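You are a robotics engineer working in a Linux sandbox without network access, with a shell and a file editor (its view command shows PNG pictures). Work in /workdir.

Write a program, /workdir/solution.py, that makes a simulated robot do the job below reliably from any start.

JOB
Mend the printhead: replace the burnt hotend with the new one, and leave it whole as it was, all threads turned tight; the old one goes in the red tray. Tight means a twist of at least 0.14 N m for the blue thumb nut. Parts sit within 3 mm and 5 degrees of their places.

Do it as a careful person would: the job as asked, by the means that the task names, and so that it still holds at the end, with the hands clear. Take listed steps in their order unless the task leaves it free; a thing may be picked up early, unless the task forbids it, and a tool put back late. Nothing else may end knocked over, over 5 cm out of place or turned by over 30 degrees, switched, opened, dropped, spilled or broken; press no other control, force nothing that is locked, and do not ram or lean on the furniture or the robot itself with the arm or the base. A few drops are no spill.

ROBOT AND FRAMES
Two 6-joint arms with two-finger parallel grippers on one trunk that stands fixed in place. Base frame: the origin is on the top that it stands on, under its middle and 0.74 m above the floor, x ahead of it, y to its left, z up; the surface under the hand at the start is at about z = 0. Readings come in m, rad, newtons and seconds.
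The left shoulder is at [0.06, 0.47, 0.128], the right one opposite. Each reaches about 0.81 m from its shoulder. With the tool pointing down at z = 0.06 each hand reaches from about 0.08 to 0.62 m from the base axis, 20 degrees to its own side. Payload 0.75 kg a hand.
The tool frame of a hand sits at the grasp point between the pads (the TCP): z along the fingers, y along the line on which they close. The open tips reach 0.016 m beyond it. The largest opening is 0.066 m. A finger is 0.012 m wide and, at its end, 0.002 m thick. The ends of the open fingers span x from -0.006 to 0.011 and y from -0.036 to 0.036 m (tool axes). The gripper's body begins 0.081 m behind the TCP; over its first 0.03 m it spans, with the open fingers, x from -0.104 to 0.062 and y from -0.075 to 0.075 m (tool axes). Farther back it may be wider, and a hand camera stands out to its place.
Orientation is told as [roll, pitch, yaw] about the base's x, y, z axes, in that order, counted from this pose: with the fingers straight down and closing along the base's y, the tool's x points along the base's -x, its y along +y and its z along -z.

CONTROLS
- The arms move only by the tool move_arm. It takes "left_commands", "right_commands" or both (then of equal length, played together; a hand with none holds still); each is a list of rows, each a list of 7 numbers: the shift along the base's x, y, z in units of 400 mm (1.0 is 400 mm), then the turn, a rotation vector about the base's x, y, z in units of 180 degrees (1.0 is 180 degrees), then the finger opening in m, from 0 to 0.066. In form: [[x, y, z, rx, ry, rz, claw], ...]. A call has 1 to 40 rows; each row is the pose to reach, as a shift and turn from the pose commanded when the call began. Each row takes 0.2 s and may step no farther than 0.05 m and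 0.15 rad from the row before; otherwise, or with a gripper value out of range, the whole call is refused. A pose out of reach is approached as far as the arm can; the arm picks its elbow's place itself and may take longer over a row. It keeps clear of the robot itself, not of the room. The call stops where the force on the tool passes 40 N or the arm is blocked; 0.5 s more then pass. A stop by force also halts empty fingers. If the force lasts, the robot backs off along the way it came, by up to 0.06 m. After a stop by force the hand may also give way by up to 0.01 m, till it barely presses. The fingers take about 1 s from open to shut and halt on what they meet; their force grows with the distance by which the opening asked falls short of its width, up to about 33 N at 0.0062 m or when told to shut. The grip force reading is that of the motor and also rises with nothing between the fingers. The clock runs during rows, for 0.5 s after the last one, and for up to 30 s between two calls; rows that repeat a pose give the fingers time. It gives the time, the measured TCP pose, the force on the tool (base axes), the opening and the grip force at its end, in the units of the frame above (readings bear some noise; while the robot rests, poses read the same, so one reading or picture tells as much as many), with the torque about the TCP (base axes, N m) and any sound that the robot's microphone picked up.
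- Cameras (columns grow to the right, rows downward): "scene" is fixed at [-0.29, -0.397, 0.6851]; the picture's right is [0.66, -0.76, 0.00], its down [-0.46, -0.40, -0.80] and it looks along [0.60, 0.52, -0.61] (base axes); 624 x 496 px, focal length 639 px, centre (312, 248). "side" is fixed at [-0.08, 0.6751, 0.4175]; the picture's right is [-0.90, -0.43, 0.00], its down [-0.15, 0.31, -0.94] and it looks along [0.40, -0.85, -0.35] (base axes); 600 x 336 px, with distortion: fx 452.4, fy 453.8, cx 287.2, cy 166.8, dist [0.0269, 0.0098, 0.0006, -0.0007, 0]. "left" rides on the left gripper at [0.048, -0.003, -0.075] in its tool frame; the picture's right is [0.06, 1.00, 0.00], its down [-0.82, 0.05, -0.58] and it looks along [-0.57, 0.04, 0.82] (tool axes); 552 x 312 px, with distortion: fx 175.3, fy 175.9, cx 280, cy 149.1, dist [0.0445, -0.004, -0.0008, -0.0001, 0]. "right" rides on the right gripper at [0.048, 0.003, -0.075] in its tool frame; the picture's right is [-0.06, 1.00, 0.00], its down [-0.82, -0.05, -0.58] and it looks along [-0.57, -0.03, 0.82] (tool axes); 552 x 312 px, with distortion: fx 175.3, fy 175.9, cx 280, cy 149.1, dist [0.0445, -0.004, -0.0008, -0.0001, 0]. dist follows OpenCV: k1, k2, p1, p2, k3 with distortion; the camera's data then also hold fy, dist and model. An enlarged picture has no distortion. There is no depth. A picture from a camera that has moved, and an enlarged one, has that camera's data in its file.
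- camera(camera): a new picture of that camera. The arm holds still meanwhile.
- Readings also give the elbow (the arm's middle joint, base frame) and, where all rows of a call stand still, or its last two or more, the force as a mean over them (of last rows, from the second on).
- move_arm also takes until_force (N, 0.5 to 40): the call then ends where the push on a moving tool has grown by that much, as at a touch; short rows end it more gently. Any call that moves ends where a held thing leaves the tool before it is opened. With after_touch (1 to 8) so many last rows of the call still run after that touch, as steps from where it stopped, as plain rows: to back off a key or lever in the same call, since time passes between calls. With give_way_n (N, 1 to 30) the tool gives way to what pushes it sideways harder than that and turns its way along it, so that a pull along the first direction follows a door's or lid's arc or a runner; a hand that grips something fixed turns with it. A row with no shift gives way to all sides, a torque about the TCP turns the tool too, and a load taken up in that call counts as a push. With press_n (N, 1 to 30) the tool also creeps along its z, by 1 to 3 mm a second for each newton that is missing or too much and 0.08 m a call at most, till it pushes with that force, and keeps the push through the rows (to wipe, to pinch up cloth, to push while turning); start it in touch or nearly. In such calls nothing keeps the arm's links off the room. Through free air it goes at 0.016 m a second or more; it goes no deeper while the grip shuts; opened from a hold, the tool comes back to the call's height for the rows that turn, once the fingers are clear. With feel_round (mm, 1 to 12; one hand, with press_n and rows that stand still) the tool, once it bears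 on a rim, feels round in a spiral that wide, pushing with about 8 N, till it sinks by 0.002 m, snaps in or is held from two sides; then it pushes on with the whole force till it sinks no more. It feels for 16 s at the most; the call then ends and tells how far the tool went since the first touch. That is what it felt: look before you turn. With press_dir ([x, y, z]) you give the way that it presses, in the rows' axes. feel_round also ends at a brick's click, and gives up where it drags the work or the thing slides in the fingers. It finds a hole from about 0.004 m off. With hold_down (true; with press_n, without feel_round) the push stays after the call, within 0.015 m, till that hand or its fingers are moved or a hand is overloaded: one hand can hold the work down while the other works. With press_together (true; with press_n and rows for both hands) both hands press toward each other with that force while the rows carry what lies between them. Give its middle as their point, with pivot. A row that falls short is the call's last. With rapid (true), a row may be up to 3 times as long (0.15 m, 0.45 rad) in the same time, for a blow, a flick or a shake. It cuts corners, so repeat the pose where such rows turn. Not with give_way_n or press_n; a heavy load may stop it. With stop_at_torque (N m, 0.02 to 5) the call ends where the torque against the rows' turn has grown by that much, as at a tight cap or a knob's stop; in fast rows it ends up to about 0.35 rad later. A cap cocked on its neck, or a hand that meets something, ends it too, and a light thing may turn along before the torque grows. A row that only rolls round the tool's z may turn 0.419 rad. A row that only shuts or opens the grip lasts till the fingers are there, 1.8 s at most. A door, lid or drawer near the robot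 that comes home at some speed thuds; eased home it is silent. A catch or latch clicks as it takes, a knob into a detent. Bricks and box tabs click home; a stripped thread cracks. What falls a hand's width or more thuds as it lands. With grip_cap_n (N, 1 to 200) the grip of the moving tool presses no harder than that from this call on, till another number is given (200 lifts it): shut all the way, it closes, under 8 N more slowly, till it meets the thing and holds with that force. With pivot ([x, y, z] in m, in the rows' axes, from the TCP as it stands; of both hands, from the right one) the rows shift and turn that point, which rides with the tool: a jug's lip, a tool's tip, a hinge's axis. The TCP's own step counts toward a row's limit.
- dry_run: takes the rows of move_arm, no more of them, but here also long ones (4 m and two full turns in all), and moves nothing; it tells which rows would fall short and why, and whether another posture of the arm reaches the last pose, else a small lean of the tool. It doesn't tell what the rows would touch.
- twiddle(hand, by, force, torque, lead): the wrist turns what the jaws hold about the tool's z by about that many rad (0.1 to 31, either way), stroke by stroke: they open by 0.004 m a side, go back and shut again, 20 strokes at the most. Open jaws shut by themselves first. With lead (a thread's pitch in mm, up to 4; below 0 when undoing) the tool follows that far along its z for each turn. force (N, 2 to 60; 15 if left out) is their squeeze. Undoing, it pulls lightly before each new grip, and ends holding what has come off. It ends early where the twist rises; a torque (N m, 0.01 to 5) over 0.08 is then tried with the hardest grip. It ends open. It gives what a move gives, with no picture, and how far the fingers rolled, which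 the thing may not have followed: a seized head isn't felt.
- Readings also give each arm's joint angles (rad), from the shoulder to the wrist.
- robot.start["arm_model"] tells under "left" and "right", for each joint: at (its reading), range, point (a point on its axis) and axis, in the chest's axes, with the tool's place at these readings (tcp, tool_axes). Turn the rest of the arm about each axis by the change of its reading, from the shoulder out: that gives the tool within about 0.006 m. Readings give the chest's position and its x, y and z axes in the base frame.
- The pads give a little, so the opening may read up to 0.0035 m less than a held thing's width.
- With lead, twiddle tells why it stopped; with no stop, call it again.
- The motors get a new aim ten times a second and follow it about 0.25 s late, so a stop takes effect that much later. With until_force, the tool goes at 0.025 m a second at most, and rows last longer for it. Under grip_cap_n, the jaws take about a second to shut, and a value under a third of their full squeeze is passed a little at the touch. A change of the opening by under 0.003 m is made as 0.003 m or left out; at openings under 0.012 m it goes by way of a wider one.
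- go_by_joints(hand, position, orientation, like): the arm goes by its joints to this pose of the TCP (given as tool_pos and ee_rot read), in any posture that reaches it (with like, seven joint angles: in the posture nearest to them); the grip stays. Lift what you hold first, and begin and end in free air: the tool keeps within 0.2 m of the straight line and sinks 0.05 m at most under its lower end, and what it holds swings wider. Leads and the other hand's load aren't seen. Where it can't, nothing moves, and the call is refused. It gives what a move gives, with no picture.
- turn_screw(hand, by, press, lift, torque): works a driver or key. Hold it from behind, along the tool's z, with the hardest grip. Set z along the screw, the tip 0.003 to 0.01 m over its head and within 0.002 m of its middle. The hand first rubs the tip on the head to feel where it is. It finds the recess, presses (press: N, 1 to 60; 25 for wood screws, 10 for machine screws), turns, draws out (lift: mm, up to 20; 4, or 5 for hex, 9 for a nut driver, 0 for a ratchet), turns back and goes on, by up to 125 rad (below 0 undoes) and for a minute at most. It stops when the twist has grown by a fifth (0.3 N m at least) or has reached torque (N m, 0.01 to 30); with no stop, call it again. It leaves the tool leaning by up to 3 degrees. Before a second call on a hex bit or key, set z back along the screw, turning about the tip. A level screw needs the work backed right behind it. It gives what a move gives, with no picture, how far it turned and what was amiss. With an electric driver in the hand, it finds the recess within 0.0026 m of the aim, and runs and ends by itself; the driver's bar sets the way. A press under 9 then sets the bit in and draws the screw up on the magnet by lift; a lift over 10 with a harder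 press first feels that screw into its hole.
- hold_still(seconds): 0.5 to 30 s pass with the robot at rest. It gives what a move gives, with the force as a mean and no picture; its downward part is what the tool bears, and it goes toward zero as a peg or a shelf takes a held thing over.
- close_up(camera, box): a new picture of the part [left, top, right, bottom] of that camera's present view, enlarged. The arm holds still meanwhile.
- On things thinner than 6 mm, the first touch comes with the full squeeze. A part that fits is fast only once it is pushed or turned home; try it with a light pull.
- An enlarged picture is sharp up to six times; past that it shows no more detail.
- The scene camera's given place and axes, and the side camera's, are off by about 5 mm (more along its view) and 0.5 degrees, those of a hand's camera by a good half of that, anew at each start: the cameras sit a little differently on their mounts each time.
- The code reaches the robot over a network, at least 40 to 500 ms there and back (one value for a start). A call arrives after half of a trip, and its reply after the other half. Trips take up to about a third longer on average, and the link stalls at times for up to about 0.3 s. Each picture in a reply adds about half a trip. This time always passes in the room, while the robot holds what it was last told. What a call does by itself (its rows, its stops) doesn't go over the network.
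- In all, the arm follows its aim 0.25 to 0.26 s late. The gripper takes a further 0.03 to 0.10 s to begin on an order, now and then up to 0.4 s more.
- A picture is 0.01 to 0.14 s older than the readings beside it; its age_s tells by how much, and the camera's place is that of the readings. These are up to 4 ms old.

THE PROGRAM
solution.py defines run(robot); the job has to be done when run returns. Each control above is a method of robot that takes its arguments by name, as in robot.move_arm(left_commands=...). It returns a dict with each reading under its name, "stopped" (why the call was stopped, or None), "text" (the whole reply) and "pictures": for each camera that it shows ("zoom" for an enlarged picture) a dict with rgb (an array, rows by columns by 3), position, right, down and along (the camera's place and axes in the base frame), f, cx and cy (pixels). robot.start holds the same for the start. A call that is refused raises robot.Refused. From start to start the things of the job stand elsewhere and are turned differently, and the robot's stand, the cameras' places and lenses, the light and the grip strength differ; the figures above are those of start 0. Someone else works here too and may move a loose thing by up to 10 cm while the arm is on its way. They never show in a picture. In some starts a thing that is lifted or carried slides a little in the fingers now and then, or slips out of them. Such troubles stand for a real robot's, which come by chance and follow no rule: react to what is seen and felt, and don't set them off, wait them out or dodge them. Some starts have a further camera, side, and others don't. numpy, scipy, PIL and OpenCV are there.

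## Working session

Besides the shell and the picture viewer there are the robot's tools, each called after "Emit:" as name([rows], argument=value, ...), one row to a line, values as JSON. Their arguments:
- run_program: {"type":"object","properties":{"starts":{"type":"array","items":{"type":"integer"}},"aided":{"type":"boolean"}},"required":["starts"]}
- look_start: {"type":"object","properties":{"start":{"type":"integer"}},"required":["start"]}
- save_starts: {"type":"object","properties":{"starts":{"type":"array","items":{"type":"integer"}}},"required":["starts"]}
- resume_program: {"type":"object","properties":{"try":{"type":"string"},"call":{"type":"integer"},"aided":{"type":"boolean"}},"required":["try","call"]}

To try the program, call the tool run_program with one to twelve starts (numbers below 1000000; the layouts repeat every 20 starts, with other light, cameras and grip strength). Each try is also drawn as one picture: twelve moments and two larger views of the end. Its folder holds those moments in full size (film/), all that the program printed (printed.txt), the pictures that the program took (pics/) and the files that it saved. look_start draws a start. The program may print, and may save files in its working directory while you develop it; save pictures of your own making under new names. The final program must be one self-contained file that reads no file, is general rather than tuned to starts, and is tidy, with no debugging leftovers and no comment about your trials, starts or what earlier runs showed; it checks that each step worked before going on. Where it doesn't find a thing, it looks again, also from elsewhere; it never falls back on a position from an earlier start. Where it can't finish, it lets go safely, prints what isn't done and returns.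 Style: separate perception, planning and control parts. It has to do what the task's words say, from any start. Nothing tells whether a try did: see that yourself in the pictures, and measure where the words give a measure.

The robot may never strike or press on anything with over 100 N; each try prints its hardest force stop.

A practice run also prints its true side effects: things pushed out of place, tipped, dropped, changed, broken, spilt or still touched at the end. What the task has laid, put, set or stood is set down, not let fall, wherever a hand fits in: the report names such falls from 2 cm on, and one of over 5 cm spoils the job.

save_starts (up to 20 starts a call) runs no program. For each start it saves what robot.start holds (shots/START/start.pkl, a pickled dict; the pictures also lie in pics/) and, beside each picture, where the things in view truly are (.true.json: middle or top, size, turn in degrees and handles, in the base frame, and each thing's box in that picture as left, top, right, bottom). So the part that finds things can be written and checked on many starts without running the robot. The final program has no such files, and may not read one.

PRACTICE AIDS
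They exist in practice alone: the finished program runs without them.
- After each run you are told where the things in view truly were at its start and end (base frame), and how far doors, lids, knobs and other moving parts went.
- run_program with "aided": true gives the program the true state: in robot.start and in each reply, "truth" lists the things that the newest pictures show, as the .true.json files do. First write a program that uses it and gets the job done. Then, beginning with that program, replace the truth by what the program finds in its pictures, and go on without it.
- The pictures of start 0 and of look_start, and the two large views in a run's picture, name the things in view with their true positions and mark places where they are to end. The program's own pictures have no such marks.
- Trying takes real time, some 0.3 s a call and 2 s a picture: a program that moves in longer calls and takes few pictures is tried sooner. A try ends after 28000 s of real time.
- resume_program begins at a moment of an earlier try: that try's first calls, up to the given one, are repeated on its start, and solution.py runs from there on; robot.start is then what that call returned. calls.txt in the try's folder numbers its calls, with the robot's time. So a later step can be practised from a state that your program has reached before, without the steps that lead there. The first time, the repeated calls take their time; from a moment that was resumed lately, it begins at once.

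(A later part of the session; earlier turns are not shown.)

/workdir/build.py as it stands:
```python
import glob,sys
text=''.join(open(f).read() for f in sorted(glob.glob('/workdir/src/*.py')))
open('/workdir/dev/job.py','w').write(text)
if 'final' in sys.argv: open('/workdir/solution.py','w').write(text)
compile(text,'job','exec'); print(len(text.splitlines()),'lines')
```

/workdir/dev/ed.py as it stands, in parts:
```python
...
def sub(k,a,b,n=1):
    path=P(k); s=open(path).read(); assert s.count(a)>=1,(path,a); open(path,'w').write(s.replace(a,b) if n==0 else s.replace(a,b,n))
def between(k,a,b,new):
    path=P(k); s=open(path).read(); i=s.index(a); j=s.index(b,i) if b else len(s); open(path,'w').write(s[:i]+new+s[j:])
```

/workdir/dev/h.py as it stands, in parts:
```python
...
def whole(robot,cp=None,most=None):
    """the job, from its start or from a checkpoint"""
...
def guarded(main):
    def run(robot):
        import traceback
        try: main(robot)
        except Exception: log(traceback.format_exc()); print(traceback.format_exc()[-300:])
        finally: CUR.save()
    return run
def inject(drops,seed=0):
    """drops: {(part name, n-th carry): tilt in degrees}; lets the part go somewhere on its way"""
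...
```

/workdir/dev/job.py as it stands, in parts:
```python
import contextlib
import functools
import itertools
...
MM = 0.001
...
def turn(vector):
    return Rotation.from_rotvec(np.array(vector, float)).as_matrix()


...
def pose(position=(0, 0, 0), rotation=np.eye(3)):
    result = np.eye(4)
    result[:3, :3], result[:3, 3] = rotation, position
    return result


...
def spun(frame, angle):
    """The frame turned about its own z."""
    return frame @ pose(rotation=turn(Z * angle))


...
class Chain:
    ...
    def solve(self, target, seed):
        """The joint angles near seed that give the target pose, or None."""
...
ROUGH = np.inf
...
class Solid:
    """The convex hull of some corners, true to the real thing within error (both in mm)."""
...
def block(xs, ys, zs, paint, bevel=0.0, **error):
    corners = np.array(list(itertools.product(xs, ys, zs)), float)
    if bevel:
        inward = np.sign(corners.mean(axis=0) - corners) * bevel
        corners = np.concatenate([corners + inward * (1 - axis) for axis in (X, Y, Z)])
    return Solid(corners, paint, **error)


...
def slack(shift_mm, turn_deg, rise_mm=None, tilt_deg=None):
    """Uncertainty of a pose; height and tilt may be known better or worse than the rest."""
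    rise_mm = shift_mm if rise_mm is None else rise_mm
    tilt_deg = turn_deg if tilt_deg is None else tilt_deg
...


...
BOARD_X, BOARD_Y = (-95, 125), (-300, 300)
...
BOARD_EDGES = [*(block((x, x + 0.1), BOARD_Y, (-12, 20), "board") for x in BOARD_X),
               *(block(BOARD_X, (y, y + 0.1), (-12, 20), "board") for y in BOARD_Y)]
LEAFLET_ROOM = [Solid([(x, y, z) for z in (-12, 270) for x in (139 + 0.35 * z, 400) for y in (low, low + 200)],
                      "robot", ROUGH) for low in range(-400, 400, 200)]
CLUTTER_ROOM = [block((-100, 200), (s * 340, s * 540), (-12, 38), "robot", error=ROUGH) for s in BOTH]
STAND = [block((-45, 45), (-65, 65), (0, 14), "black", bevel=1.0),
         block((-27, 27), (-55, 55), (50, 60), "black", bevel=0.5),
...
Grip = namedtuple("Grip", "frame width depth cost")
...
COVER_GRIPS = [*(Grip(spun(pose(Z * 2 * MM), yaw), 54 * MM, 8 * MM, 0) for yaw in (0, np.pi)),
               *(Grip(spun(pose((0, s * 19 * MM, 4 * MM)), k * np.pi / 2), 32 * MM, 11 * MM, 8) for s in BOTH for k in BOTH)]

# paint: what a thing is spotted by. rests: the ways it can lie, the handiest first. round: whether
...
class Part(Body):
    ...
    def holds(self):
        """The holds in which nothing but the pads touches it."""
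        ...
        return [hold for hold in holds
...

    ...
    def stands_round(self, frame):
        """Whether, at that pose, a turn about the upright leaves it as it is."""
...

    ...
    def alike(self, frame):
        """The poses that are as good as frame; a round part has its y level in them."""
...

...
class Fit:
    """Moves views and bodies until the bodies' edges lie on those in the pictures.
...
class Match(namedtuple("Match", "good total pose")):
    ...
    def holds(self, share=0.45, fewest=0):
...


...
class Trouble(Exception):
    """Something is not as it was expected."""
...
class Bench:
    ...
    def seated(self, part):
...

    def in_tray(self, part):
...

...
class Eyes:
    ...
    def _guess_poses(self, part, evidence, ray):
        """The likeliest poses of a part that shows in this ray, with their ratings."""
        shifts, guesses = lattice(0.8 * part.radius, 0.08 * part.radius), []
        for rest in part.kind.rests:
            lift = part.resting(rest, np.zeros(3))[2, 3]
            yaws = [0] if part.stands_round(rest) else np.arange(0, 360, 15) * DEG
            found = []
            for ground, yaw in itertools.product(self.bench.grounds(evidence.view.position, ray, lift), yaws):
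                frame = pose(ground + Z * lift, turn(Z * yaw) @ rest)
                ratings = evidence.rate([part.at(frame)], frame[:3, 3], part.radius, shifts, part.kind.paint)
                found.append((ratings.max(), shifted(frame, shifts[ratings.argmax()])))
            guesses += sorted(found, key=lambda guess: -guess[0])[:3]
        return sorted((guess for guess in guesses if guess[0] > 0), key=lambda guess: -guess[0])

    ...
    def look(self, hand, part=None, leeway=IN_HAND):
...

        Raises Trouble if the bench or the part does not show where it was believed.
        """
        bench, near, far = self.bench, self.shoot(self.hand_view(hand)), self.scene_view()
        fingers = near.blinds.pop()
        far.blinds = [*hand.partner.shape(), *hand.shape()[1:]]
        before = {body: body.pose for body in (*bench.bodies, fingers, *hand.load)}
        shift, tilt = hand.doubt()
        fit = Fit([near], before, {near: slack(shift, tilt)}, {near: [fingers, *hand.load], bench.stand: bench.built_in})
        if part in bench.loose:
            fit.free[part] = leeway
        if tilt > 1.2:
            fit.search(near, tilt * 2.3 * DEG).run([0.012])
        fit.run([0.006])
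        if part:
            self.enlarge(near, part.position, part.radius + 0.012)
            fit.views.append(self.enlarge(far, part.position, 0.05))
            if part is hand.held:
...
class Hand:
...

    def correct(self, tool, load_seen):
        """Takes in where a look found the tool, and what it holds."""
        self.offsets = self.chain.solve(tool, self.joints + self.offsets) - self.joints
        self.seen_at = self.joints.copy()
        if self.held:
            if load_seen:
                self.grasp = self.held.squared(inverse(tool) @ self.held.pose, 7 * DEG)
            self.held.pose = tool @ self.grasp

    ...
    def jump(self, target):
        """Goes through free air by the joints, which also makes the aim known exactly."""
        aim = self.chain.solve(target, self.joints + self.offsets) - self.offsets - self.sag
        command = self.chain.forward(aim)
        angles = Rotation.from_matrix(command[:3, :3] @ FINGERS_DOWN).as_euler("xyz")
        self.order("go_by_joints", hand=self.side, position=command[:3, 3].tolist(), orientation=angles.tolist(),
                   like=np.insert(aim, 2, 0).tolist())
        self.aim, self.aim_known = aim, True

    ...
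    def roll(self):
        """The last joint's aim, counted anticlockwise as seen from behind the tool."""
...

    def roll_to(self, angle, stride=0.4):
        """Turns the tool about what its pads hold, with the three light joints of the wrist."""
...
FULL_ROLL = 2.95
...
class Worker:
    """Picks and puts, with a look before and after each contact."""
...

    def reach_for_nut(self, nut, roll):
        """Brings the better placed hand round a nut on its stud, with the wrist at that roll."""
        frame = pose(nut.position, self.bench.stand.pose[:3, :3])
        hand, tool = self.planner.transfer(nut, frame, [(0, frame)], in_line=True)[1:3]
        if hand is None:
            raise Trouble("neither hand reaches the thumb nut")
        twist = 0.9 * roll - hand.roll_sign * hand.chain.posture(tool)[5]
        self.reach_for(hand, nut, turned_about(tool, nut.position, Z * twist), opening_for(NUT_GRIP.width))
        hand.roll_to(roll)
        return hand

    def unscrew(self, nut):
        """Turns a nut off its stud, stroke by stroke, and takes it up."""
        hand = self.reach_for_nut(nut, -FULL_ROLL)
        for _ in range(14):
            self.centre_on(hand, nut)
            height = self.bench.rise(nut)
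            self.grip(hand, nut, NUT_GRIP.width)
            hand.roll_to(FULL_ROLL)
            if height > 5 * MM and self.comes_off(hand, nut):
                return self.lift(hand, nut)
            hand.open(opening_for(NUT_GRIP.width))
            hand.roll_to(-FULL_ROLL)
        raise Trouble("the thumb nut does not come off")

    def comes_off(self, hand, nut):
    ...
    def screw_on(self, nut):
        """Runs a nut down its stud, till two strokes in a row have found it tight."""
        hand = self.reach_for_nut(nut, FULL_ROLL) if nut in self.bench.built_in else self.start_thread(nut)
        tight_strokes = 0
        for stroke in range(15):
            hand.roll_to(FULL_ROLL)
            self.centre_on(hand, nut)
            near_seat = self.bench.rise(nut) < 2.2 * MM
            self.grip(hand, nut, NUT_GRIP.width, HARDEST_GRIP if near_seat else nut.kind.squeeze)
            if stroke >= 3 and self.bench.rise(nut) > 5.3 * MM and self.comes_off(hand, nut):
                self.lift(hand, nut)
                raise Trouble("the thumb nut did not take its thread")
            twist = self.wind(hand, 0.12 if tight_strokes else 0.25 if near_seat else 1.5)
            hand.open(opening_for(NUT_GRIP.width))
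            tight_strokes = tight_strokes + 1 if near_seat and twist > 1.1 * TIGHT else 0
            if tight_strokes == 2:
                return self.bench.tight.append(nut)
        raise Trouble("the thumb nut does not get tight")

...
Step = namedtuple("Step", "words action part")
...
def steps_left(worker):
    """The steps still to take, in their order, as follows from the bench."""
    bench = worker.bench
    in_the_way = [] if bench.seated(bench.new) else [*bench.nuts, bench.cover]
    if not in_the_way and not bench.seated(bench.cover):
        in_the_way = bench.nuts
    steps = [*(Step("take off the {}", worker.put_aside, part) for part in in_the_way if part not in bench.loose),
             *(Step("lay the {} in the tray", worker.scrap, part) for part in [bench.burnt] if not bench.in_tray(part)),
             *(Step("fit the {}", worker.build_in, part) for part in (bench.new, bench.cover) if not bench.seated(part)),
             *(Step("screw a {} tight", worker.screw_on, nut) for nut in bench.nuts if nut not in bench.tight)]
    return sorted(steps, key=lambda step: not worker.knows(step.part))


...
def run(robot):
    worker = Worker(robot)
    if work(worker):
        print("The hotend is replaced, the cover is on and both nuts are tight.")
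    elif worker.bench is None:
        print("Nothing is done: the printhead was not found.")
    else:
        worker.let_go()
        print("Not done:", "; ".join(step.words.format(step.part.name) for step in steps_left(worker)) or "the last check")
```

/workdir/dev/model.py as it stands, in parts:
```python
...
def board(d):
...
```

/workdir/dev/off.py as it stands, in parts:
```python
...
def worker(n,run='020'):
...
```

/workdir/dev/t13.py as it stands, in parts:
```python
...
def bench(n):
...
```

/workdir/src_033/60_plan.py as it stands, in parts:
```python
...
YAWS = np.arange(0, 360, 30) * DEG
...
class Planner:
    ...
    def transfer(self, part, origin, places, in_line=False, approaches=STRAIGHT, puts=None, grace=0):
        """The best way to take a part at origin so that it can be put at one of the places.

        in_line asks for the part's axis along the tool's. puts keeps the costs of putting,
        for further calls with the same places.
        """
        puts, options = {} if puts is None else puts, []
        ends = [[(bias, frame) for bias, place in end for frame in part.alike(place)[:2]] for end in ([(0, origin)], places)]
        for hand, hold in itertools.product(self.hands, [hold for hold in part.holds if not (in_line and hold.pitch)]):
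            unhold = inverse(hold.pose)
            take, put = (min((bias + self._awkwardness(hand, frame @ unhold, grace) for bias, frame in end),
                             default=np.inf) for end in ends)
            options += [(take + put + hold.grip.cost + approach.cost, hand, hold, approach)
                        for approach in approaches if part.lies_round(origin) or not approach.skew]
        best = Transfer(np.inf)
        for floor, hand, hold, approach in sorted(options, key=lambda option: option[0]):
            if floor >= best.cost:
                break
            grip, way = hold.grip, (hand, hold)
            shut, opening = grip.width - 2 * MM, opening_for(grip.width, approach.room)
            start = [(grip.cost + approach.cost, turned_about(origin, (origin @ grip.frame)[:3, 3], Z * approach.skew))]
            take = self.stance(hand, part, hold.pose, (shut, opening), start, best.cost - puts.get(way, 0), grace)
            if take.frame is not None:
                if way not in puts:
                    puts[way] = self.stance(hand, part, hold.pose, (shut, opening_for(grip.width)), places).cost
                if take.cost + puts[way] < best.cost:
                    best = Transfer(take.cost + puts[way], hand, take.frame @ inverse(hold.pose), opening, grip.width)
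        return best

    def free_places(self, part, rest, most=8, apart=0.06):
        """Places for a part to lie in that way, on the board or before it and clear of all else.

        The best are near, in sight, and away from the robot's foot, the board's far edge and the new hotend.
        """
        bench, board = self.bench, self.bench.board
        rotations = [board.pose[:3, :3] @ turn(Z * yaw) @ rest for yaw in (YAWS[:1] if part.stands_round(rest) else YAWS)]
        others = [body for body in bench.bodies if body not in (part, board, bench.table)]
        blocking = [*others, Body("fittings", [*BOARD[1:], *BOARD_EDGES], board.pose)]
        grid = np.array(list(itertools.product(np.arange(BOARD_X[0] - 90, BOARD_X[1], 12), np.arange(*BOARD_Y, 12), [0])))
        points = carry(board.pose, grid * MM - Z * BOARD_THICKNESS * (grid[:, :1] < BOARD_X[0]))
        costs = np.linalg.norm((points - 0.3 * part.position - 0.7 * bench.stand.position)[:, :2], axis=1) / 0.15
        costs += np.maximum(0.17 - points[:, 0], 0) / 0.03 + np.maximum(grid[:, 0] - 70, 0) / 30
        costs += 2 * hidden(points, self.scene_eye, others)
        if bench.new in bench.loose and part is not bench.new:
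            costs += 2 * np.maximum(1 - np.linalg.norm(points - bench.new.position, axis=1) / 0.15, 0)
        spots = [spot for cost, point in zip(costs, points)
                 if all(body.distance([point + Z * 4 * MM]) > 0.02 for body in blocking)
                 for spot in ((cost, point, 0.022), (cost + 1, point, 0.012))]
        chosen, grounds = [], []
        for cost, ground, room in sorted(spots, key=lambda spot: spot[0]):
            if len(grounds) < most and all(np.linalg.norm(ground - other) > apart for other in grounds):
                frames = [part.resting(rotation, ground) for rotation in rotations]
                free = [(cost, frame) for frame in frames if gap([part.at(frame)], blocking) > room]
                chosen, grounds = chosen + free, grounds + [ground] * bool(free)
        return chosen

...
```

View /workdir/start0/pics/000_scene.png

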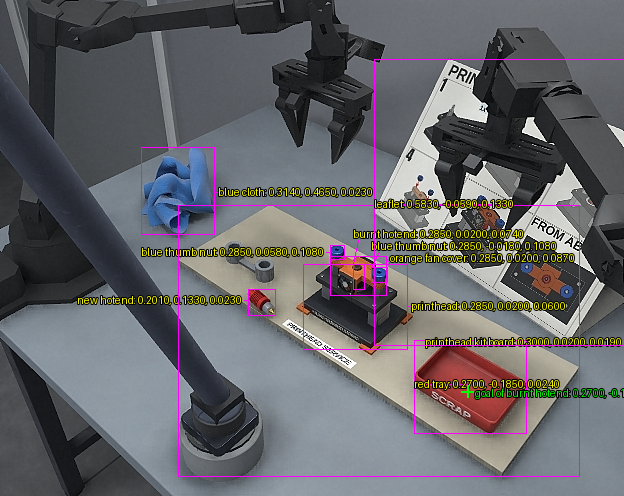

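```bash
cd /workdir/dev; python3 - <<'E'
from ed import *
sub('10','import contextlib\n','''"""Mends a printhead: nuts and fan cover off, burnt hotend into the tray, new one in, cover on, nuts tight.

Perception fits the known shapes to the pictures, and so keeps a belief of where the parts and the hands are.
Planning chooses hand, grip, place and route in that belief. Control moves by sight, and looks after each contact.
The next step always follows from the belief, so a part that slips or is moved is sought and taken up again.
"""

import contextlib
''')
between('30','LEAFLET_ROOM = [','STAND = [','''# Room to keep out of: where the leaflet leans behind the board, and where other things lie beside its ends.
LEAFLET_ROOM = [Solid([(x, y, z) for z in (-12, 270) for x in (139 + 0.35 * z, 400) for y in (low, low + 200)],
                      "robot", ROUGH) for low in range(-400, 400, 200)]
CLUTTER_ROOM = [block((-100, 200), (s * 340, s * 540), (-12, 38), "robot", error=ROUGH) for s in BOTH]

''')
sub('30','''"board") for y in BOARD_Y)]
# Room''','''"board") for y in BOARD_Y)]

# Room''')
sub('30','''               *(Grip(spun(pose((0, s * 19 * MM, 4 * MM)), k * np.pi / 2), 32 * MM, 11 * MM, 8) for s in BOTH for k in BOTH)]''',
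'''               *(Grip(spun(pose((0, s * 19 * MM, 4 * MM)), k * np.pi / 2), 32 * MM, 11 * MM, 8)
                 for s in BOTH for k in BOTH)]''')
sub('50','''        fit = Fit([near], before, {near: slack(shift, tilt)}, {near: [fingers, *hand.load], bench.stand: bench.built_in})
''','''        riders = {near: [fingers, *hand.load], bench.stand: bench.built_in}
        fit = Fit([near], before, {near: slack(shift, tilt)}, riders)
''')
sub('60','''        ends = [[(bias, frame) for bias, place in end for frame in part.alike(place)[:2]] for end in ([(0, origin)], places)]
''','''        ends = [[(bias, frame) for bias, place in end for frame in part.alike(place)[:2]]
                for end in ([(0, origin)], places)]
''')
sub('60','''        rotations = [board.pose[:3, :3] @ turn(Z * yaw) @ rest for yaw in (YAWS[:1] if part.stands_round(rest) else YAWS)]
''','''        yaws = YAWS[:1] if part.stands_round(rest) else YAWS
        rotations = [board.pose[:3, :3] @ turn(Z * yaw) @ rest for yaw in yaws]
''')
sub('60','''        grid = np.array(list(itertools.product(np.arange(BOARD_X[0] - 90, BOARD_X[1], 12), np.arange(*BOARD_Y, 12), [0])))
''','''        grid = np.array([(x, y, 0) for x in range(BOARD_X[0] - 90, BOARD_X[1], 12) for y in range(*BOARD_Y, 12)])
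''')
sub('70','''    def correct(self, tool, load_seen):
        """Takes in where a look found the tool, and what it holds."""
        self.offsets = self.chain.solve(tool, self.joints + self.offsets) - self.joints
''','''    def joints_for(self, tool):
        joints = self.chain.solve(tool, self.joints + self.offsets)
        if joints is None:
            raise Trouble("a pose is out of reach")
        return joints

    def correct(self, tool, load_seen):
        """Takes in where a look found the tool, and what it holds."""
        self.offsets = self.joints_for(tool) - self.joints
''')
sub('70','aim = self.chain.solve(target, self.joints + self.offsets) - self.offsets - self.sag','aim = self.joints_for(target) - self.offsets - self.sag')
sub('80','''    def reach_for_nut(self, nut, roll):
        """Brings the better placed hand round a nut on its stud, with the wrist at that roll."""''','''    def reach_for_nut(self, nut):
        """Brings the better placed hand round a nut on its stud, with the wrist rolled fully clockwise."""''')
sub('80','twist = 0.9 * roll - hand.roll_sign','twist = -0.9 * FULL_ROLL - hand.roll_sign')
sub('80','''        hand.roll_to(roll)
        return hand
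''','''        hand.roll_to(-FULL_ROLL)
        return hand
''')
sub('80','self.reach_for_nut(nut, -FULL_ROLL)','self.reach_for_nut(nut)')
sub('80','self.reach_for_nut(nut, FULL_ROLL)','self.reach_for_nut(nut)')
between('90','    steps = [*(Step(','    return sorted','''    to_scrap = [] if bench.in_tray(bench.burnt) else [bench.burnt]
    to_fit = [part for part in (bench.new, bench.cover) if not bench.seated(part)]
    steps = [*(Step("take off the {}", worker.put_aside, part) for part in in_the_way if part not in bench.loose),
             *(Step("lay the {} in the tray", worker.scrap, part) for part in to_scrap),
             *(Step("fit the {}", worker.build_in, part) for part in to_fit),
             *(Step("screw a {} tight", worker.screw_on, nut) for nut in bench.nuts if nut not in bench.tight)]
''')
sub('90','''        print("Not done:", "; ".join(step.words.format(step.part.name) for step in steps_left(worker)) or "the last check")''',
'''        left = [step.words.format(step.part.name) for step in steps_left(worker)]
        print("Not done:", "; ".join(left) or "the last check")''')
E
cd ..; python3 build.py; awk 'length>120 {print FILENAME": "FNR": "length}' src/*.py; diff -r src_033 src | grep -c '^>'; grep -n "free_places" -A12 src/60_plan.py | sed -n 1,30p
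```

```text
2030 lines
39
135:    def free_places(self, part, rest, most=8, apart=0.06):
136-        """Places for a part to lie in that way, on the board or before it and clear of all else.
137-
138-        The best are near, in sight, and away from the robot's foot, the board's far edge and the new hotend.
139-        """
140-        bench, board = self.bench, self.bench.board
141-        yaws = YAWS[:1] if part.stands_round(rest) else YAWS
142-        rotations = [board.pose[:3, :3] @ turn(Z * yaw) @ rest for yaw in yaws]
143-        others = [body for body in bench.bodies if body not in (part, board, bench.table)]
144-        blocking = [*others, Body("fittings", [*BOARD[1:], *BOARD_EDGES], board.pose)]
145-        grid = np.array([(x, y, 0) for x in range(BOARD_X[0] - 90, BOARD_X[1], 12) for y in range(*BOARD_Y, 12)])
146-        points = carry(board.pose, grid * MM - Z * BOARD_THICKNESS * (grid[:, :1] < BOARD_X[0]))
147-        costs = np.linalg.norm((points - 0.3 * part.position - 0.7 * bench.stand.position)[:, :2], axis=1) / 0.15
--
174:            places, puts = self.free_places(part, rest, most=80, apart=0.03), {}
175-            for first in range(0, len(places), 80):
176-                yield [(cost + 2 * self.transfer(part, frame, goals, in_line, STRAIGHT[:1], puts).cost, frame)
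177-                       for cost, frame in places[first:first + 80]]
178-            yield places
179:            goals, in_line = self.free_places(part, rest), False
180:        yield self.free_places(part, part.pose[:3, :3], most=16)
181-
182-    def lookouts(self, hand, near):
183-        """Poses from which the hand's camera sees its half of the bench, first what is near a point."""
184-        spots = lattice(0.24, 0.03) + X * 0.19 + hand.outward * 0.2 + Z * 0.02
185-        sights = []
186-        for shift, yaw in itertools.product(lattice(0.12, 0.12), YAWS):
187-            tool = pose(X * 0.24 + hand.outward * 0.19 + Z * 0.23 + shift, turn(Z * yaw) @ FINGERS_DOWN)
188-            if self.strain(hand, tool) < np.inf and self._passes(hand, hand.chain.posture(tool)):
189-                camera = tool @ hand.mount
```

```bash
cd /workdir; cat >> dev/h.py <<'E'
def interrupt(name,n):
    """raises Trouble after the n-th call of a Worker method"""
    f=Worker.__dict__[name]; static=isinstance(f,staticmethod); f=f.__func__ if static else f; count=[0]
    def g(*a,**k):
        r=f(*a,**k); count[0]+=1
        if count[0]==n: raise Trouble(f'injected after {name}')
        return r
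    setattr(Worker,name,staticmethod(g) if static else g)
E
cat > solution.py <<'E'
import sys; sys.path.insert(0,'/workdir/dev')
from h import *
S=int(os.getcwd().split('start')[-1]); N,C,B,W='thumb nut','fan cover','burnt hotend','new hotend'
drops,stop={120:({(N,1):0,(C,2):70},('wind',3)),121:({(W,1):40,(N,3):50},None),122:({(B,1):30,(N,4):0},('centre_on',4)),
123:({(C,1):0,(W,1):0},('ease_past',1)),131:({(N,2):60,(C,2):0},('ease_past',3)),132:({(W,1):60,(B,1):0},('wind',10)),
133:({(N,3):80,(N,4):30},('push_home',1)),135:({(C,1):45,(N,4):70},('ease_past',4)),137:({(B,1):70,(W,1):20},('comes_off',1)),139:({(C,2):30,(N,1):80},('wind',14))}[S]
inject(drops,S)
if stop: interrupt(*stop)
run=guarded(lambda robot: whole(robot))
E
python3 build.py; rm -rf src_035; cp -r src src_035
```

```text
2030 lines
```

Emit:
run_program(starts=[120,121,122,123,131,132,133,135,137,139], aided=true)

```text
start 120: the program ran to its end; ended at 1172 s after 844 calls; force stops 0; side effects: none; picture: runs/035_start120/film.png
truly, at the start (base frame, m): new hotend middle [0.201, 0.133, 0.023], turned 171.0 degrees; orange fan cover middle [0.285, 0.02, 0.087], turned -90.0 degrees; blue thumb nut middle [0.285, 0.058, 0.108], turned -90.0 degrees; blue thumb nut middle [0.285, -0.018, 0.108], turned -90.0 degrees; burnt hotend middle [0.285, 0.02, 0.074], turned -90.0 degrees; head scrap top [0.27, -0.185, 0.016], turned -90.0 degrees; red tray middle [0.27, -0.185, 0.024], turned -90.0 degrees; printhead middle [0.285, 0.02, 0.06], turned -90.0 degrees; printhead kit board middle [0.3, 0.02, 0.019], turned -90.0 degrees; leaflet middle [0.583, -0.059, 0.133], turned -101.0 degrees; blue cloth middle [0.314, 0.465, 0.023], its own corners [[0.237, 0.489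, 0.001], [0.244, 0.376, 0.007], [0.391, 0.499, 0.001], [0.298, 0.526, 0.018]], 21% lying open
truly, at the end (base frame, m): new hotend middle [0.285, 0.02, 0.074], turned 15.0 degrees; orange fan cover middle [0.286, 0.02, 0.087], turned -90.0 degrees; blue thumb nut middle [0.285, 0.058, 0.108], turned 120.0 degrees; blue thumb nut middle [0.285, -0.018, 0.108], turned -180.0 degrees; burnt hotend middle [0.276, -0.183, 0.027], turned -1.0 degrees; head scrap top [0.27, -0.185, 0.016], turned -90.0 degrees; blue cloth middle [0.314, 0.465, 0.023], its own corners [[0.237, 0.489, 0.001], [0.244, 0.376, 0.007], [0.391, 0.499, 0.001], [0.298, 0.526, 0.018]], 21% lying open; leaflet middle [0.594, -0.9, 0.333], turned -90.0 degrees; red tray middle [0.27, -0.185, 0.024], turned -90.0 degrees
Trouble: injected drop.
Trouble: injected drop.
Trouble: the fan cover is not where it was expected.
Trouble: injected after wind.
The hotend is replaced, the cover is on and both nuts are tight.

start 121: the program ran to its end; ended at 2128 s after 905 calls; force stops 2, the hardest at 40 N; side effects: none; picture: runs/035_start121/film.png
truly, at the start (base frame, m): new hotend middle [0.272, -0.044, 0.023], turned 119.0 degrees; orange fan cover middle [0.285, 0.07, 0.087], turned -90.0 degrees; blue thumb nut middle [0.285, 0.108, 0.108], turned -90.0 degrees; blue thumb nut middle [0.285, 0.032, 0.108], turned -90.0 degrees; burnt hotend middle [0.285, 0.07, 0.074], turned -90.0 degrees; head scrap top [0.27, -0.135, 0.016], turned -90.0 degrees; red tray middle [0.27, -0.135, 0.024], turned -90.0 degrees; printhead middle [0.285, 0.07, 0.06], turned -90.0 degrees; printhead kit board middle [0.3, 0.07, 0.019], turned -90.0 degrees; leaflet middle [0.596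, -0.014, 0.133], turned -87.0 degrees; blue cloth middle [0.314, 0.515, 0.023], its own corners [[0.237, 0.539, 0.001], [0.244, 0.426, 0.007], [0.391, 0.549, 0.001], [0.298, 0.576, 0.018]], 21% lying open
truly, at the end (base frame, m): new hotend middle [0.286, 0.07, 0.074], turned -147.0 degrees; orange fan cover middle [0.286, 0.069, 0.088], turned -90.0 degrees; blue thumb nut middle [0.233, 0.177, 0.019], turned -105.0 degrees; blue thumb nut middle [0.342, 0.306, 0.022], turned 149.0 degrees; burnt hotend middle [0.27, -0.138, 0.027], turned -90.0 degrees; head scrap top [0.27, -0.135, 0.016], turned -90.0 degrees; blue cloth middle [0.314, 0.515, 0.023], its own corners [[0.237, 0.539, 0.001], [0.244, 0.426, 0.007], [0.391, 0.549, 0.001], [0.298, 0.576, 0.018]], 21% lying open; leaflet middle [0.594, -0.85, 0.333], turned -90.0 degrees
Trouble: the fan cover slid in the fingers.
Trouble: injected drop.
Trouble: injected drop.
Trouble: the arm stopped: stopped in row 2 (left hand): the force on the tool passed its limit at 40 N (the readings are from after the stop); the commanded pose is now the measured one.
Trouble: the arm stopped: stopped in row 2 (left hand): the force on the tool passed its limit at 40 N (the readings are from after the stop); the commanded pose is now the measured one.
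Trouble: the thumb nut slid in the fingers.
Trouble: neither hand can move the thumb nut.
Trouble: the thumb nut is not where it was expected.
Trouble: the arm stopped: out of reach.
Trouble: the arm stopped: out of reach.
Trouble: the arm stopped: out of reach.
Trouble: the arm stopped: out of reach.
Trouble: the arm stopped: out of reach.
Trouble: the arm stopped: out of reach.
Trouble: the arm stopped: out of reach.
Trouble: the arm stopped: out of reach.
Trouble: the arm stopped: out of reach.
Trouble: the arm stopped: out of reach.
Trouble: the arm stopped: out of reach.
Trouble: the arm stopped: out of reach.
Trouble: the arm stopped: out of reach.
Trouble: the arm stopped: out of reach.
Trouble: the arm stopped: out of reach.
Trouble: the arm stopped: out of reach.
Trouble: the arm stopped: out of reach.
Trouble: the arm stopped: out of reach.
Not done: screw a thumb nut tight; screw a thumb nut tight

start 122: the program ran to its end; ended at 1234 s after 873 calls; force stops 0; side effects: hot end burnt was dropped, not set down; picture: runs/035_start122/film.png
truly, at the start (base frame, m): new hotend middle [0.207, -0.023, 0.025], turned 17.0 degrees; orange fan cover middle [0.235, 0.07, 0.087], turned -90.0 degrees; blue thumb nut middle [0.235, 0.108, 0.108], turned -90.0 degrees; blue thumb nut middle [0.235, 0.032, 0.108], turned -90.0 degrees; burnt hotend middle [0.235, 0.07, 0.074], turned -90.0 degrees; head scrap top [0.22, -0.135, 0.016], turned -90.0 degrees; printhead middle [0.235, 0.07, 0.06], turned -90.0 degrees; red tray middle [0.22, -0.135, 0.024], turned -90.0 degrees; printhead kit board middle [0.25, 0.07, 0.019], turned -90.0 degrees; leaflet middle [0.52, 0.005, 0.133], turned -77.0 degrees; blue cloth middle [0.264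, 0.515, 0.023], its own corners [[0.187, 0.539, 0.001], [0.194, 0.426, 0.007], [0.341, 0.549, 0.001], [0.248, 0.576, 0.018]], 21% lying open
truly, at the end (base frame, m): new hotend middle [0.235, 0.071, 0.074], turned -170.0 degrees; orange fan cover middle [0.235, 0.071, 0.087], turned -90.0 degrees; blue thumb nut middle [0.235, 0.109, 0.108], turned 164.0 degrees; blue thumb nut middle [0.235, 0.033, 0.108], turned 101.0 degrees; burnt hotend middle [0.215, -0.135, 0.027], turned -179.0 degrees; head scrap top [0.22, -0.135, 0.016], turned -90.0 degrees; blue cloth middle [0.264, 0.515, 0.023], its own corners [[0.187, 0.539, 0.001], [0.194, 0.426, 0.007], [0.341, 0.549, 0.001], [0.248, 0.576, 0.018]], 21% lying open; leaflet middle [0.544, -0.85, 0.333], turned -90.0 degrees
Trouble: injected after centre_on.
Trouble: injected drop.
Trouble: injected drop.
The hotend is replaced, the cover is on and both nuts are tight.

start 123: the program ran to its end; ended at 1552 s after 557 calls; force stops 0; side effects: none; picture: runs/035_start123/film.png
truly, at the start (base frame, m): new hotend middle [0.18, 0.147, 0.023], turned 121.0 degrees; orange fan cover middle [0.235, -0.03, 0.087], turned -90.0 degrees; blue thumb nut middle [0.235, 0.008, 0.108], turned -90.0 degrees; blue thumb nut middle [0.235, -0.068, 0.108], turned -90.0 degrees; burnt hotend middle [0.235, -0.03, 0.074], turned -90.0 degrees; head scrap top [0.22, -0.235, 0.016], turned -90.0 degrees; printhead middle [0.235, -0.03, 0.06], turned -90.0 degrees; red tray middle [0.22, -0.235, 0.024], turned -90.0 degrees; printhead kit board middle [0.25, -0.03, 0.019], turned -90.0 degrees; leaflet middle [0.506, 0.024, 0.133], turned -88.0 degrees; blue cloth middle [0.264, 0.415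, 0.023], its own corners [[0.187, 0.438, 0.001], [0.194, 0.326, 0.007], [0.341, 0.449, 0.001], [0.248, 0.476, 0.018]], 21% lying open
truly, at the end (base frame, m): new hotend middle [-0.023, 0.291, 0.011], turned 133.0 degrees; orange fan cover middle [0.259, 0.163, 0.027], turned 132.0 degrees; blue thumb nut middle [0.314, -0.172, 0.019], turned 151.0 degrees; blue thumb nut middle [0.29, -0.137, 0.019], turned 155.0 degrees; burnt hotend middle [0.222, -0.234, 0.027], turned 0.0 degrees; head scrap top [0.22, -0.235, 0.016], turned -90.0 degrees; blue cloth middle [0.264, 0.415, 0.023], its own corners [[0.187, 0.438, 0.001], [0.194, 0.326, 0.007], [0.341, 0.449, 0.001], [0.248, 0.476, 0.018]], 21% lying open; red tray middle [0.22, -0.235, 0.024], turned -90.0 degrees
Trouble: injected drop.
Trouble: injected drop.
Trouble: neither hand can move the new hotend.
Trouble: neither hand can move the new hotend.
Trouble: neither hand can move the new hotend.
Trouble: neither hand can move the new hotend.
Trouble: neither hand can move the new hotend.
Trouble: neither hand can move the new hotend.
Trouble: neither hand can move the new hotend.
Trouble: neither hand can move the new hotend.
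Trouble: neither hand can move the new hotend.
Trouble: neither hand can move the new hotend.
Trouble: neither hand can move the new hotend.
Trouble: neither hand can move the new hotend.
Trouble: neither hand can move the new hotend.
Trouble: neither hand can move the new hotend.
Trouble: neither hand can move the new hotend.
Trouble: neither hand can move the new hotend.
Trouble: neither hand can move the new hotend.
Trouble: neither hand can move the new hotend.
Trouble: neither hand can move the new hotend.
Trouble: neither hand can move the new hotend.
Trouble: neither hand can move the new hotend.
Trouble: neither hand can move the new hotend.
Trouble: neither hand can move the new hotend.
Trouble: neither hand can move the new hotend.
Trouble: neither hand can move the new hotend.
Trouble: neither hand can move the new hotend.
Trouble: neither hand can move the new hotend.
Not done: fit the new hotend; fit the fan cover; screw a thumb nut tight; screw a thumb nut tight

start 131: the program ran to its end; ended at 1303 s after 985 calls; force stops 0; side effects: none; picture: runs/035_start131/film.png
truly, at the start (base frame, m): new hotend middle [0.076, 0.078, 0.011], turned 89.0 degrees; orange fan cover middle [0.235, 0.07, 0.087], turned -90.0 degrees; blue thumb nut middle [0.235, 0.108, 0.108], turned -90.0 degrees; blue thumb nut middle [0.235, 0.032, 0.108], turned -90.0 degrees; burnt hotend middle [0.235, 0.07, 0.074], turned -90.0 degrees; head scrap top [0.22, -0.135, 0.016], turned -90.0 degrees; leaflet middle [0.515, -0.02, 0.133], turned -90.0 degrees; red tray middle [0.22, -0.135, 0.024], turned -90.0 degrees; printhead middle [0.235, 0.07, 0.06], turned -90.0 degrees; printhead kit board middle [0.25, 0.07, 0.019], turned -90.0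 degrees; blue cloth middle [0.264, 0.515, 0.023], its own corners [[0.187, 0.539, 0.001], [0.194, 0.426, 0.007], [0.341, 0.549, 0.001], [0.248, 0.576, 0.018]], 21% lying open
truly, at the end (base frame, m): new hotend middle [0.235, 0.069, 0.074], turned -167.0 degrees; orange fan cover middle [0.235, 0.069, 0.087], turned -90.0 degrees; blue thumb nut middle [0.235, 0.108, 0.108], turned 139.0 degrees; blue thumb nut middle [0.235, 0.032, 0.108], turned 120.0 degrees; burnt hotend middle [0.219, -0.128, 0.027], turned 90.0 degrees; head scrap top [0.22, -0.135, 0.016], turned -90.0 degrees; blue cloth middle [0.264, 0.515, 0.023], its own corners [[0.187, 0.539, 0.001], [0.194, 0.426, 0.007], [0.341, 0.549, 0.001], [0.248, 0.576, 0.018]], 21% lying open; leaflet middle [0.544, -0.85, 0.333], turned -90.0 degrees
Trouble: injected drop.
Trouble: the new hotend is not where it was expected.
Trouble: injected drop.
Trouble: injected after ease_past.
The hotend is replaced, the cover is on and both nuts are tight.

start 132: the program ran to its end; ended at 1649 s after 1016 calls; force stops 0; side effects: none; picture: runs/035_start132/film.png
truly, at the start (base frame, m): new hotend middle [0.148, 0.193, 0.011], turned 84.0 degrees; orange fan cover middle [0.285, 0.02, 0.087], turned -90.0 degrees; blue thumb nut middle [0.285, 0.058, 0.108], turned -90.0 degrees; blue thumb nut middle [0.285, -0.018, 0.108], turned -90.0 degrees; burnt hotend middle [0.285, 0.02, 0.074], turned -90.0 degrees; head scrap top [0.27, -0.185, 0.016], turned -90.0 degrees; printhead middle [0.285, 0.02, 0.06], turned -90.0 degrees; printhead kit board middle [0.3, 0.02, 0.019], turned -90.0 degrees; red tray middle [0.27, -0.185, 0.024], turned -90.0 degrees; leaflet middle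 [0.603, -0.044, 0.133], turned -88.0 degrees; blue cloth middle [0.314, 0.465, 0.023], its own corners [[0.237, 0.489, 0.001], [0.244, 0.376, 0.007], [0.391, 0.499, 0.001], [0.298, 0.526, 0.018]], 21% lying open
truly, at the end (base frame, m): new hotend middle [0.286, 0.02, 0.074], turned 34.0 degrees; orange fan cover middle [0.286, 0.02, 0.087], turned -90.0 degrees; blue thumb nut middle [0.285, 0.058, 0.108], turned 91.0 degrees; blue thumb nut middle [0.286, -0.018, 0.108], turned 80.0 degrees; burnt hotend middle [0.265, -0.187, 0.027], turned -151.0 degrees; head scrap top [0.27, -0.185, 0.016], turned -90.0 degrees; blue cloth middle [0.314, 0.465, 0.023], its own corners [[0.237, 0.489, 0.001], [0.244, 0.376, 0.007], [0.391, 0.499, 0.001], [0.298, 0.526, 0.018]], 21% lying open; leaflet middle [0.594, -0.9, 0.333], turned -90.0 degrees; red tray middle [0.27, -0.185, 0.024], turned -90.0 degrees
Trouble: the fan cover slid in the fingers.
Trouble: injected drop.
Trouble: the fingers did not close on the burnt hotend.
Trouble: the arm stopped: stopped in row 6 (right hand): the held thing left the tool; the commanded pose is now the measured one.
Trouble: injected drop.
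Trouble: the arm stopped: stopped in row 5 (left hand): the held thing left the tool; the commanded pose is now the measured one.
Trouble: the new hotend slid in the fingers.
Trouble: injected after wind.
The hotend is replaced, the cover is on and both nuts are tight.

start 133: the program ran to its end; ended at 1523 s after 1036 calls; force stops 0; side effects: none; picture: runs/035_start133/film.png
truly, at the start (base frame, m): new hotend middle [0.028, 0.231, 0.011], turned -10.0 degrees; orange fan cover middle [0.235, 0.02, 0.087], turned -90.0 degrees; blue thumb nut middle [0.235, 0.058, 0.108], turned -90.0 degrees; blue thumb nut middle [0.235, -0.018, 0.108], turned -90.0 degrees; burnt hotend middle [0.235, 0.02, 0.074], turned -90.0 degrees; head scrap top [0.22, -0.185, 0.016], turned -90.0 degrees; red tray middle [0.22, -0.185, 0.024], turned -90.0 degrees; printhead middle [0.235, 0.02, 0.06], turned -90.0 degrees; printhead kit board middle [0.25, 0.02, 0.019], turned -90.0 degrees; leaflet middle [0.53, 0.011, 0.133], turned -95.0 degrees; blue cloth middle [0.264, 0.465, 0.023], its own corners [[0.187, 0.489, 0.001], [0.194, 0.376, 0.007], [0.341, 0.499, 0.001], [0.248, 0.526, 0.018]], 21% lying open
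truly, at the end (base frame, m): new hotend middle [0.236, 0.02, 0.074], turned 101.0 degrees; orange fan cover middle [0.236, 0.02, 0.087], turned -90.0 degrees; blue thumb nut middle [0.235, 0.058, 0.108], turned 114.0 degrees; blue thumb nut middle [0.236, -0.018, 0.108], turned 84.0 degrees; burnt hotend middle [0.22, -0.179, 0.027], turned 90.0 degrees; head scrap top [0.22, -0.185, 0.016], turned -90.0 degrees; blue cloth middle [0.264, 0.465, 0.023], its own corners [[0.187, 0.489, 0.001], [0.194, 0.376, 0.007], [0.341, 0.499, 0.001], [0.248, 0.526, 0.018]], 21% lying open; leaflet middle [0.544, -0.9, 0.333], turned -90.0 degrees
Trouble: injected after push_home.
Trouble: injected drop.
Trouble: injected drop.
Trouble: the thumb nut does not lie as it seemed to.
Trouble: the fingers did not close on the thumb nut.
The hotend is replaced, the cover is on and both nuts are tight.

start 135: the program ran to its end; ended at 1066 s after 682 calls; force stops 0; side effects: none; picture: runs/035_start135/film.png
truly, at the start (base frame, m): new hotend middle [0.215, -0.029, 0.023], turned -167.0 degrees; orange fan cover middle [0.235, 0.07, 0.087], turned -90.0 degrees; blue thumb nut middle [0.235, 0.108, 0.108], turned -90.0 degrees; blue thumb nut middle [0.235, 0.032, 0.108], turned -90.0 degrees; burnt hotend middle [0.235, 0.07, 0.074], turned -90.0 degrees; head scrap top [0.22, -0.135, 0.016], turned -90.0 degrees; printhead middle [0.235, 0.07, 0.06], turned -90.0 degrees; red tray middle [0.22, -0.135, 0.024], turned -90.0 degrees; printhead kit board middle [0.25, 0.07, 0.019], turned -90.0 degrees; leaflet middle [0.497, 0.062, 0.133], turned -88.0 degrees; blue cloth middle [0.264, 0.515, 0.023], its own corners [[0.187, 0.539, 0.001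], [0.194, 0.426, 0.007], [0.341, 0.549, 0.001], [0.248, 0.576, 0.018]], 21% lying open
truly, at the end (base frame, m): new hotend middle [0.236, 0.069, 0.074], turned 25.0 degrees; orange fan cover middle [0.236, 0.069, 0.088], turned 90.0 degrees; blue thumb nut middle [0.278, 0.189, 0.019], turned 62.0 degrees; blue thumb nut middle [0.109, 0.014, 0.007], turned 75.0 degrees; burnt hotend middle [0.219, -0.137, 0.027], turned -90.0 degrees; head scrap top [0.22, -0.135, 0.016], turned -90.0 degrees; printhead middle [0.236, 0.069, 0.06], turned -90.0 degrees; printhead kit board middle [0.25, 0.07, 0.019], turned -90.0 degrees; red tray middle [0.22, -0.135, 0.024], turned -90.0 degrees; leaflet middle [0.497, 0.062, 0.133], turned -88.0 degrees; leaflet middle [0.544, -0.85, 0.333], turned -90.0 degrees
Trouble: injected drop.
Trouble: the thumb nut does not lie as it seemed to.
Trouble: injected after ease_past.
Trouble: injected drop.
Trouble: there is no free way for the arm.
Trouble: there is no free way for the arm.
Trouble: there is no free way for the arm.
Trouble: there is no free way for the arm.
Trouble: there is no free way for the arm.
Trouble: there is no free way for the arm.
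Trouble: there is no free way for the arm.
Trouble: there is no free way for the arm.
Trouble: there is no free way for the arm.
Trouble: there is no free way for the arm.
Trouble: there is no free way for the arm.
Trouble: there is no free way for the arm.
Trouble: there is no free way for the arm.
Trouble: there is no free way for the arm.
Trouble: there is no free way for the arm.
Trouble: there is no free way for the arm.
Trouble: there is no free way for the arm.
Trouble: there is no free way for the arm.
Trouble: there is no free way for the arm.
Trouble: there is no free way for the arm.
Trouble: there is no free way for the arm.
Trouble: there is no free way for the arm.
Trouble: there is no free way for the arm.
Not done: screw a thumb nut tight; screw a thumb nut tight

start 137: the program ran to its end; ended at 1101 s after 884 calls; force stops 0; side effects: hot end burnt was dropped, not set down; picture: runs/035_start137/film.png
truly, at the start (base frame, m): new hotend middle [0.228, 0.259, 0.024], turned 78.0 degrees; orange fan cover middle [0.235, 0.07, 0.087], turned -90.0 degrees; blue thumb nut middle [0.235, 0.108, 0.108], turned -90.0 degrees; blue thumb nut middle [0.235, 0.032, 0.108], turned -90.0 degrees; burnt hotend middle [0.235, 0.07, 0.074], turned -90.0 degrees; head scrap top [0.22, -0.135, 0.016], turned -90.0 degrees; printhead middle [0.235, 0.07, 0.06], turned -90.0 degrees; red tray middle [0.22, -0.135, 0.024], turned -90.0 degrees; printhead kit board middle [0.25, 0.07, 0.019], turned -90.0 degrees; leaflet middle [0.52, 0.071, 0.133], turned -82.0 degrees; blue cloth middle [0.264, 0.515, 0.023], its own corners [[0.187, 0.539, 0.001], [0.194, 0.426, 0.007], [0.341, 0.549, 0.001], [0.248, 0.576, 0.018]], 21% lying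 open
truly, at the end (base frame, m): new hotend middle [0.235, 0.07, 0.074], turned 75.0 degrees; orange fan cover middle [0.235, 0.071, 0.087], turned -90.0 degrees; blue thumb nut middle [0.235, 0.108, 0.108], turned 108.0 degrees; blue thumb nut middle [0.234, 0.032, 0.108], turned -44.0 degrees; burnt hotend middle [0.194, -0.113, 0.027], turned 0.0 degrees; head scrap top [0.22, -0.135, 0.016], turned -90.0 degrees; blue cloth middle [0.264, 0.515, 0.023], its own corners [[0.187, 0.539, 0.001], [0.194, 0.426, 0.007], [0.341, 0.549, 0.001], [0.248, 0.576, 0.018]], 21% lying open; leaflet middle [0.544, -0.85, 0.333], turned -90.0 degrees
Trouble: injected after comes_off.
Trouble: injected drop.
Trouble: injected drop.
The hotend is replaced, the cover is on and both nuts are tight.

start 139: the program ran to its end; ended at 1382 s after 1074 calls; force stops 0; side effects: none; picture: runs/035_start139/film.png
truly, at the start (base frame, m): new hotend middle [0.104, 0.117, 0.011], turned 36.0 degrees; orange fan cover middle [0.235, 0.07, 0.087], turned -90.0 degrees; blue thumb nut middle [0.235, 0.108, 0.108], turned -90.0 degrees; blue thumb nut middle [0.235, 0.032, 0.108], turned -90.0 degrees; burnt hotend middle [0.235, 0.07, 0.074], turned -90.0 degrees; head scrap top [0.22, -0.135, 0.016], turned -90.0 degrees; leaflet middle [0.541, -0.027, 0.133], turned -91.0 degrees; red tray middle [0.22, -0.135, 0.024], turned -90.0 degrees; printhead middle [0.235, 0.07, 0.06], turned -90.0 degrees; printhead kit board middle [0.25, 0.07, 0.019], turned -90.0 degrees; blue cloth middle [0.264, 0.515, 0.023], its own corners [[0.187, 0.538, 0.001], [0.194, 0.426, 0.007], [0.341, 0.549, 0.001], [0.248, 0.576, 0.018]], 21% lying open
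truly, at the end (base frame, m): new hotend middle [0.235, 0.07, 0.074], turned -167.0 degrees; orange fan cover middle [0.235, 0.069, 0.087], turned 90.0 degrees; blue thumb nut middle [0.235, 0.107, 0.108], turned 103.0 degrees; blue thumb nut middle [0.235, 0.031, 0.108], turned 65.0 degrees; burnt hotend middle [0.22, -0.136, 0.027], turned -90.0 degrees; head scrap top [0.22, -0.135, 0.016], turned -90.0 degrees; blue cloth middle [0.264, 0.515, 0.023], its own corners [[0.187, 0.538, 0.001], [0.194, 0.426, 0.007], [0.341, 0.549, 0.001], [0.248, 0.576, 0.018]], 21% lying open; leaflet middle [0.544, -0.85, 0.333], turned -90.0 degrees
Trouble: injected drop.
Trouble: injected drop.
Trouble: the fan cover slid in the fingers.
Trouble: the fan cover is not where it was expected.
Trouble: injected after wind.
The hotend is replaced, the cover is on and both nuts are tight.
```

```bash
cd /workdir; cat dev/lg.sh; grep -n "DROP\|TROUBLE\|==\|<reach>\|<find>\|<gone>\|<recover>" runs/035_start121/log.txt | cut -c1-200 | sed -n 14,80p
```

```text
#!/bin/bash
# lg.sh run from to : compact log
awk -v a=${2:-0} -v b=${3:-99999} '($1+0>=a && $1+0<=b && $1 ~ /^[0-9]+$/) || /^[A-Za-z.]*(Error|Trouble|Refused)/ || /line [0-9]+, in/' /workdir/runs/$1/log.txt | sed -E 's/ +/ /g; s/\[ /[/g; s/ cpu [0-9.]+//; s/ ?57\.[0-9]\]/]/; s/look //; s/bench //; s/thumb //; s/, /\//g; s/File "[^"]*"//' | cut -c1-190
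66: 305   486 == build_in new hotend
67: 305   486 <reach> right new hotend lean 10 wrist az -151 cam up open 36
71: 323   541 DROP new hotend [  51.3 -141.7  154.3] z[-55.1  13.3  -8.4]
72: 325   544 TROUBLE injected drop
73: 329   551 <recover>  cpu 0.4
75: 337   551 <find> new hotend scene True [332.2 -27.9  22.9] [ 55.9 -12.4   0. ] cpu 1.8
76: 337   551 == build_in new hotend
77: 337   551 <reach> right new hotend lean 0 wrist az 153 cam up open 36
85: 381   636 <reach> right new hotend lean 35 wrist az 120 cam down open 36
104: 482   750 == build_in fan cover
105: 482   750 <reach> left fan cover lean 5 wrist az -57 cam up open 66
115: 527   805 == screw_on thumb nut
116: 527   805 <reach> left thumb nut lean 1 wrist az 79 cam down open 34
120: 545   834 DROP thumb nut [ -2.2  79.  151.5] z[43.5  4.1 37.1]
121: 547   839 TROUBLE injected drop
122: 551   848 <recover>  cpu 0.6
124: 560   848 <find> thumb nut scene True [246.7 152.9  18.6] [ -0.   -0.  -57.3] cpu 7.5
125: 560   848 == screw_on thumb nut
126: 560   848 <reach> left thumb nut lean 40 wrist az 45 cam up open 28
129: 574   909 TROUBLE the arm stopped: stopped in row 2 (left hand): the force on the tool passed its limit at 40 N (the readings are from after the stop); the commanded pose is now the measured one
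130: 579   919 <recover>  cpu 0.6
131: 585   919 == screw_on thumb nut
132: 585   919 <reach> left thumb nut lean 42 wrist az 45 cam up open 28
135: 601   973 TROUBLE the arm stopped: stopped in row 2 (left hand): the force on the tool passed its limit at 40 N (the readings are from after the stop); the commanded pose is now the measured one
136: 606   983 <recover>  cpu 0.5
137: 612   983 == screw_on thumb nut
138: 612   983 <reach> left thumb nut lean 47 wrist az 130 cam up open 34
142: 642  1064 TROUBLE the bench does not look as expected
145: 647  1074 TROUBLE the thumb nut slid in the fingers
147: 653  1085 <recover>  cpu 6.1
148: 659  1093 == screw_on thumb nut
149: 659  1093 TROUBLE neither hand can move the thumb nut
151: 665  1126 <recover>  cpu 5.4
152: 671  1134 == screw_on thumb nut
153: 675  1168 TROUBLE the bench does not look as expected
158: 694  1203 <gone> thumb nut
160: 698  1203 <find> thumb nut scene True [339.7 310.5  18.6] [ 0.  -0.  57.3] cpu 6.2
161: 698  1203 <reach> left thumb nut lean 0 wrist az -90 cam down open 34
162: 702  1216 TROUBLE the bench does not look as expected
164: 703  1216 <find> thumb nut left False [339.7 310.5  18.6] [ 0.  -0.  57.3] cpu 0.3
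165: 703  1216 TROUBLE the thumb nut is not where it was expected
166: 706  1222 <recover>  cpu 0.4
168: 715  1222 <find> thumb nut scene True [342.6 315.4  18.6] [  0.    0.  -57.3] cpu 6.6
169: 715  1222 == screw_on thumb nut
170: 715  1222 <reach> left thumb nut lean 45 wrist az -180 cam up open 34
171: 716  1270 TROUBLE the arm stopped: out of reach
172: 720  1279 <recover>  cpu 0.5
173: 726  1279 == screw_on thumb nut
174: 726  1279 <reach> left thumb nut lean 45 wrist az -180 cam up open 34
175: 727  1320 TROUBLE the arm stopped: out of reach
176: 731  1329 <recover>  cpu 0.5
177: 737  1329 == screw_on thumb nut
178: 737  1329 <reach> left thumb nut lean 45 wrist az -180 cam up open 34
179: 738  1370 TROUBLE the arm stopped: out of reach
180: 742  1379 <recover>  cpu 0.5
181: 748  1379 == screw_on thumb nut
182: 748  1379 <reach> left thumb nut lean 45 wrist az -179 cam up open 34
183: 749  1420 TROUBLE the arm stopped: out of reach
184: 753  1429 <recover>  cpu 0.5
185: 759  1429 == screw_on thumb nut
186: 759  1429 <reach> left thumb nut lean 45 wrist az -179 cam up open 34
187: 760  1470 TROUBLE the arm stopped: out of reach
188: 764  1478 <recover>  cpu 0.5
189: 770  1478 == screw_on thumb nut
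190: 770  1478 <reach> left thumb nut lean 45 wrist az -179 cam up open 34
191: 771  1520 TROUBLE the arm stopped: out of reach
192: 775  1529 <recover>  cpu 0.5
```

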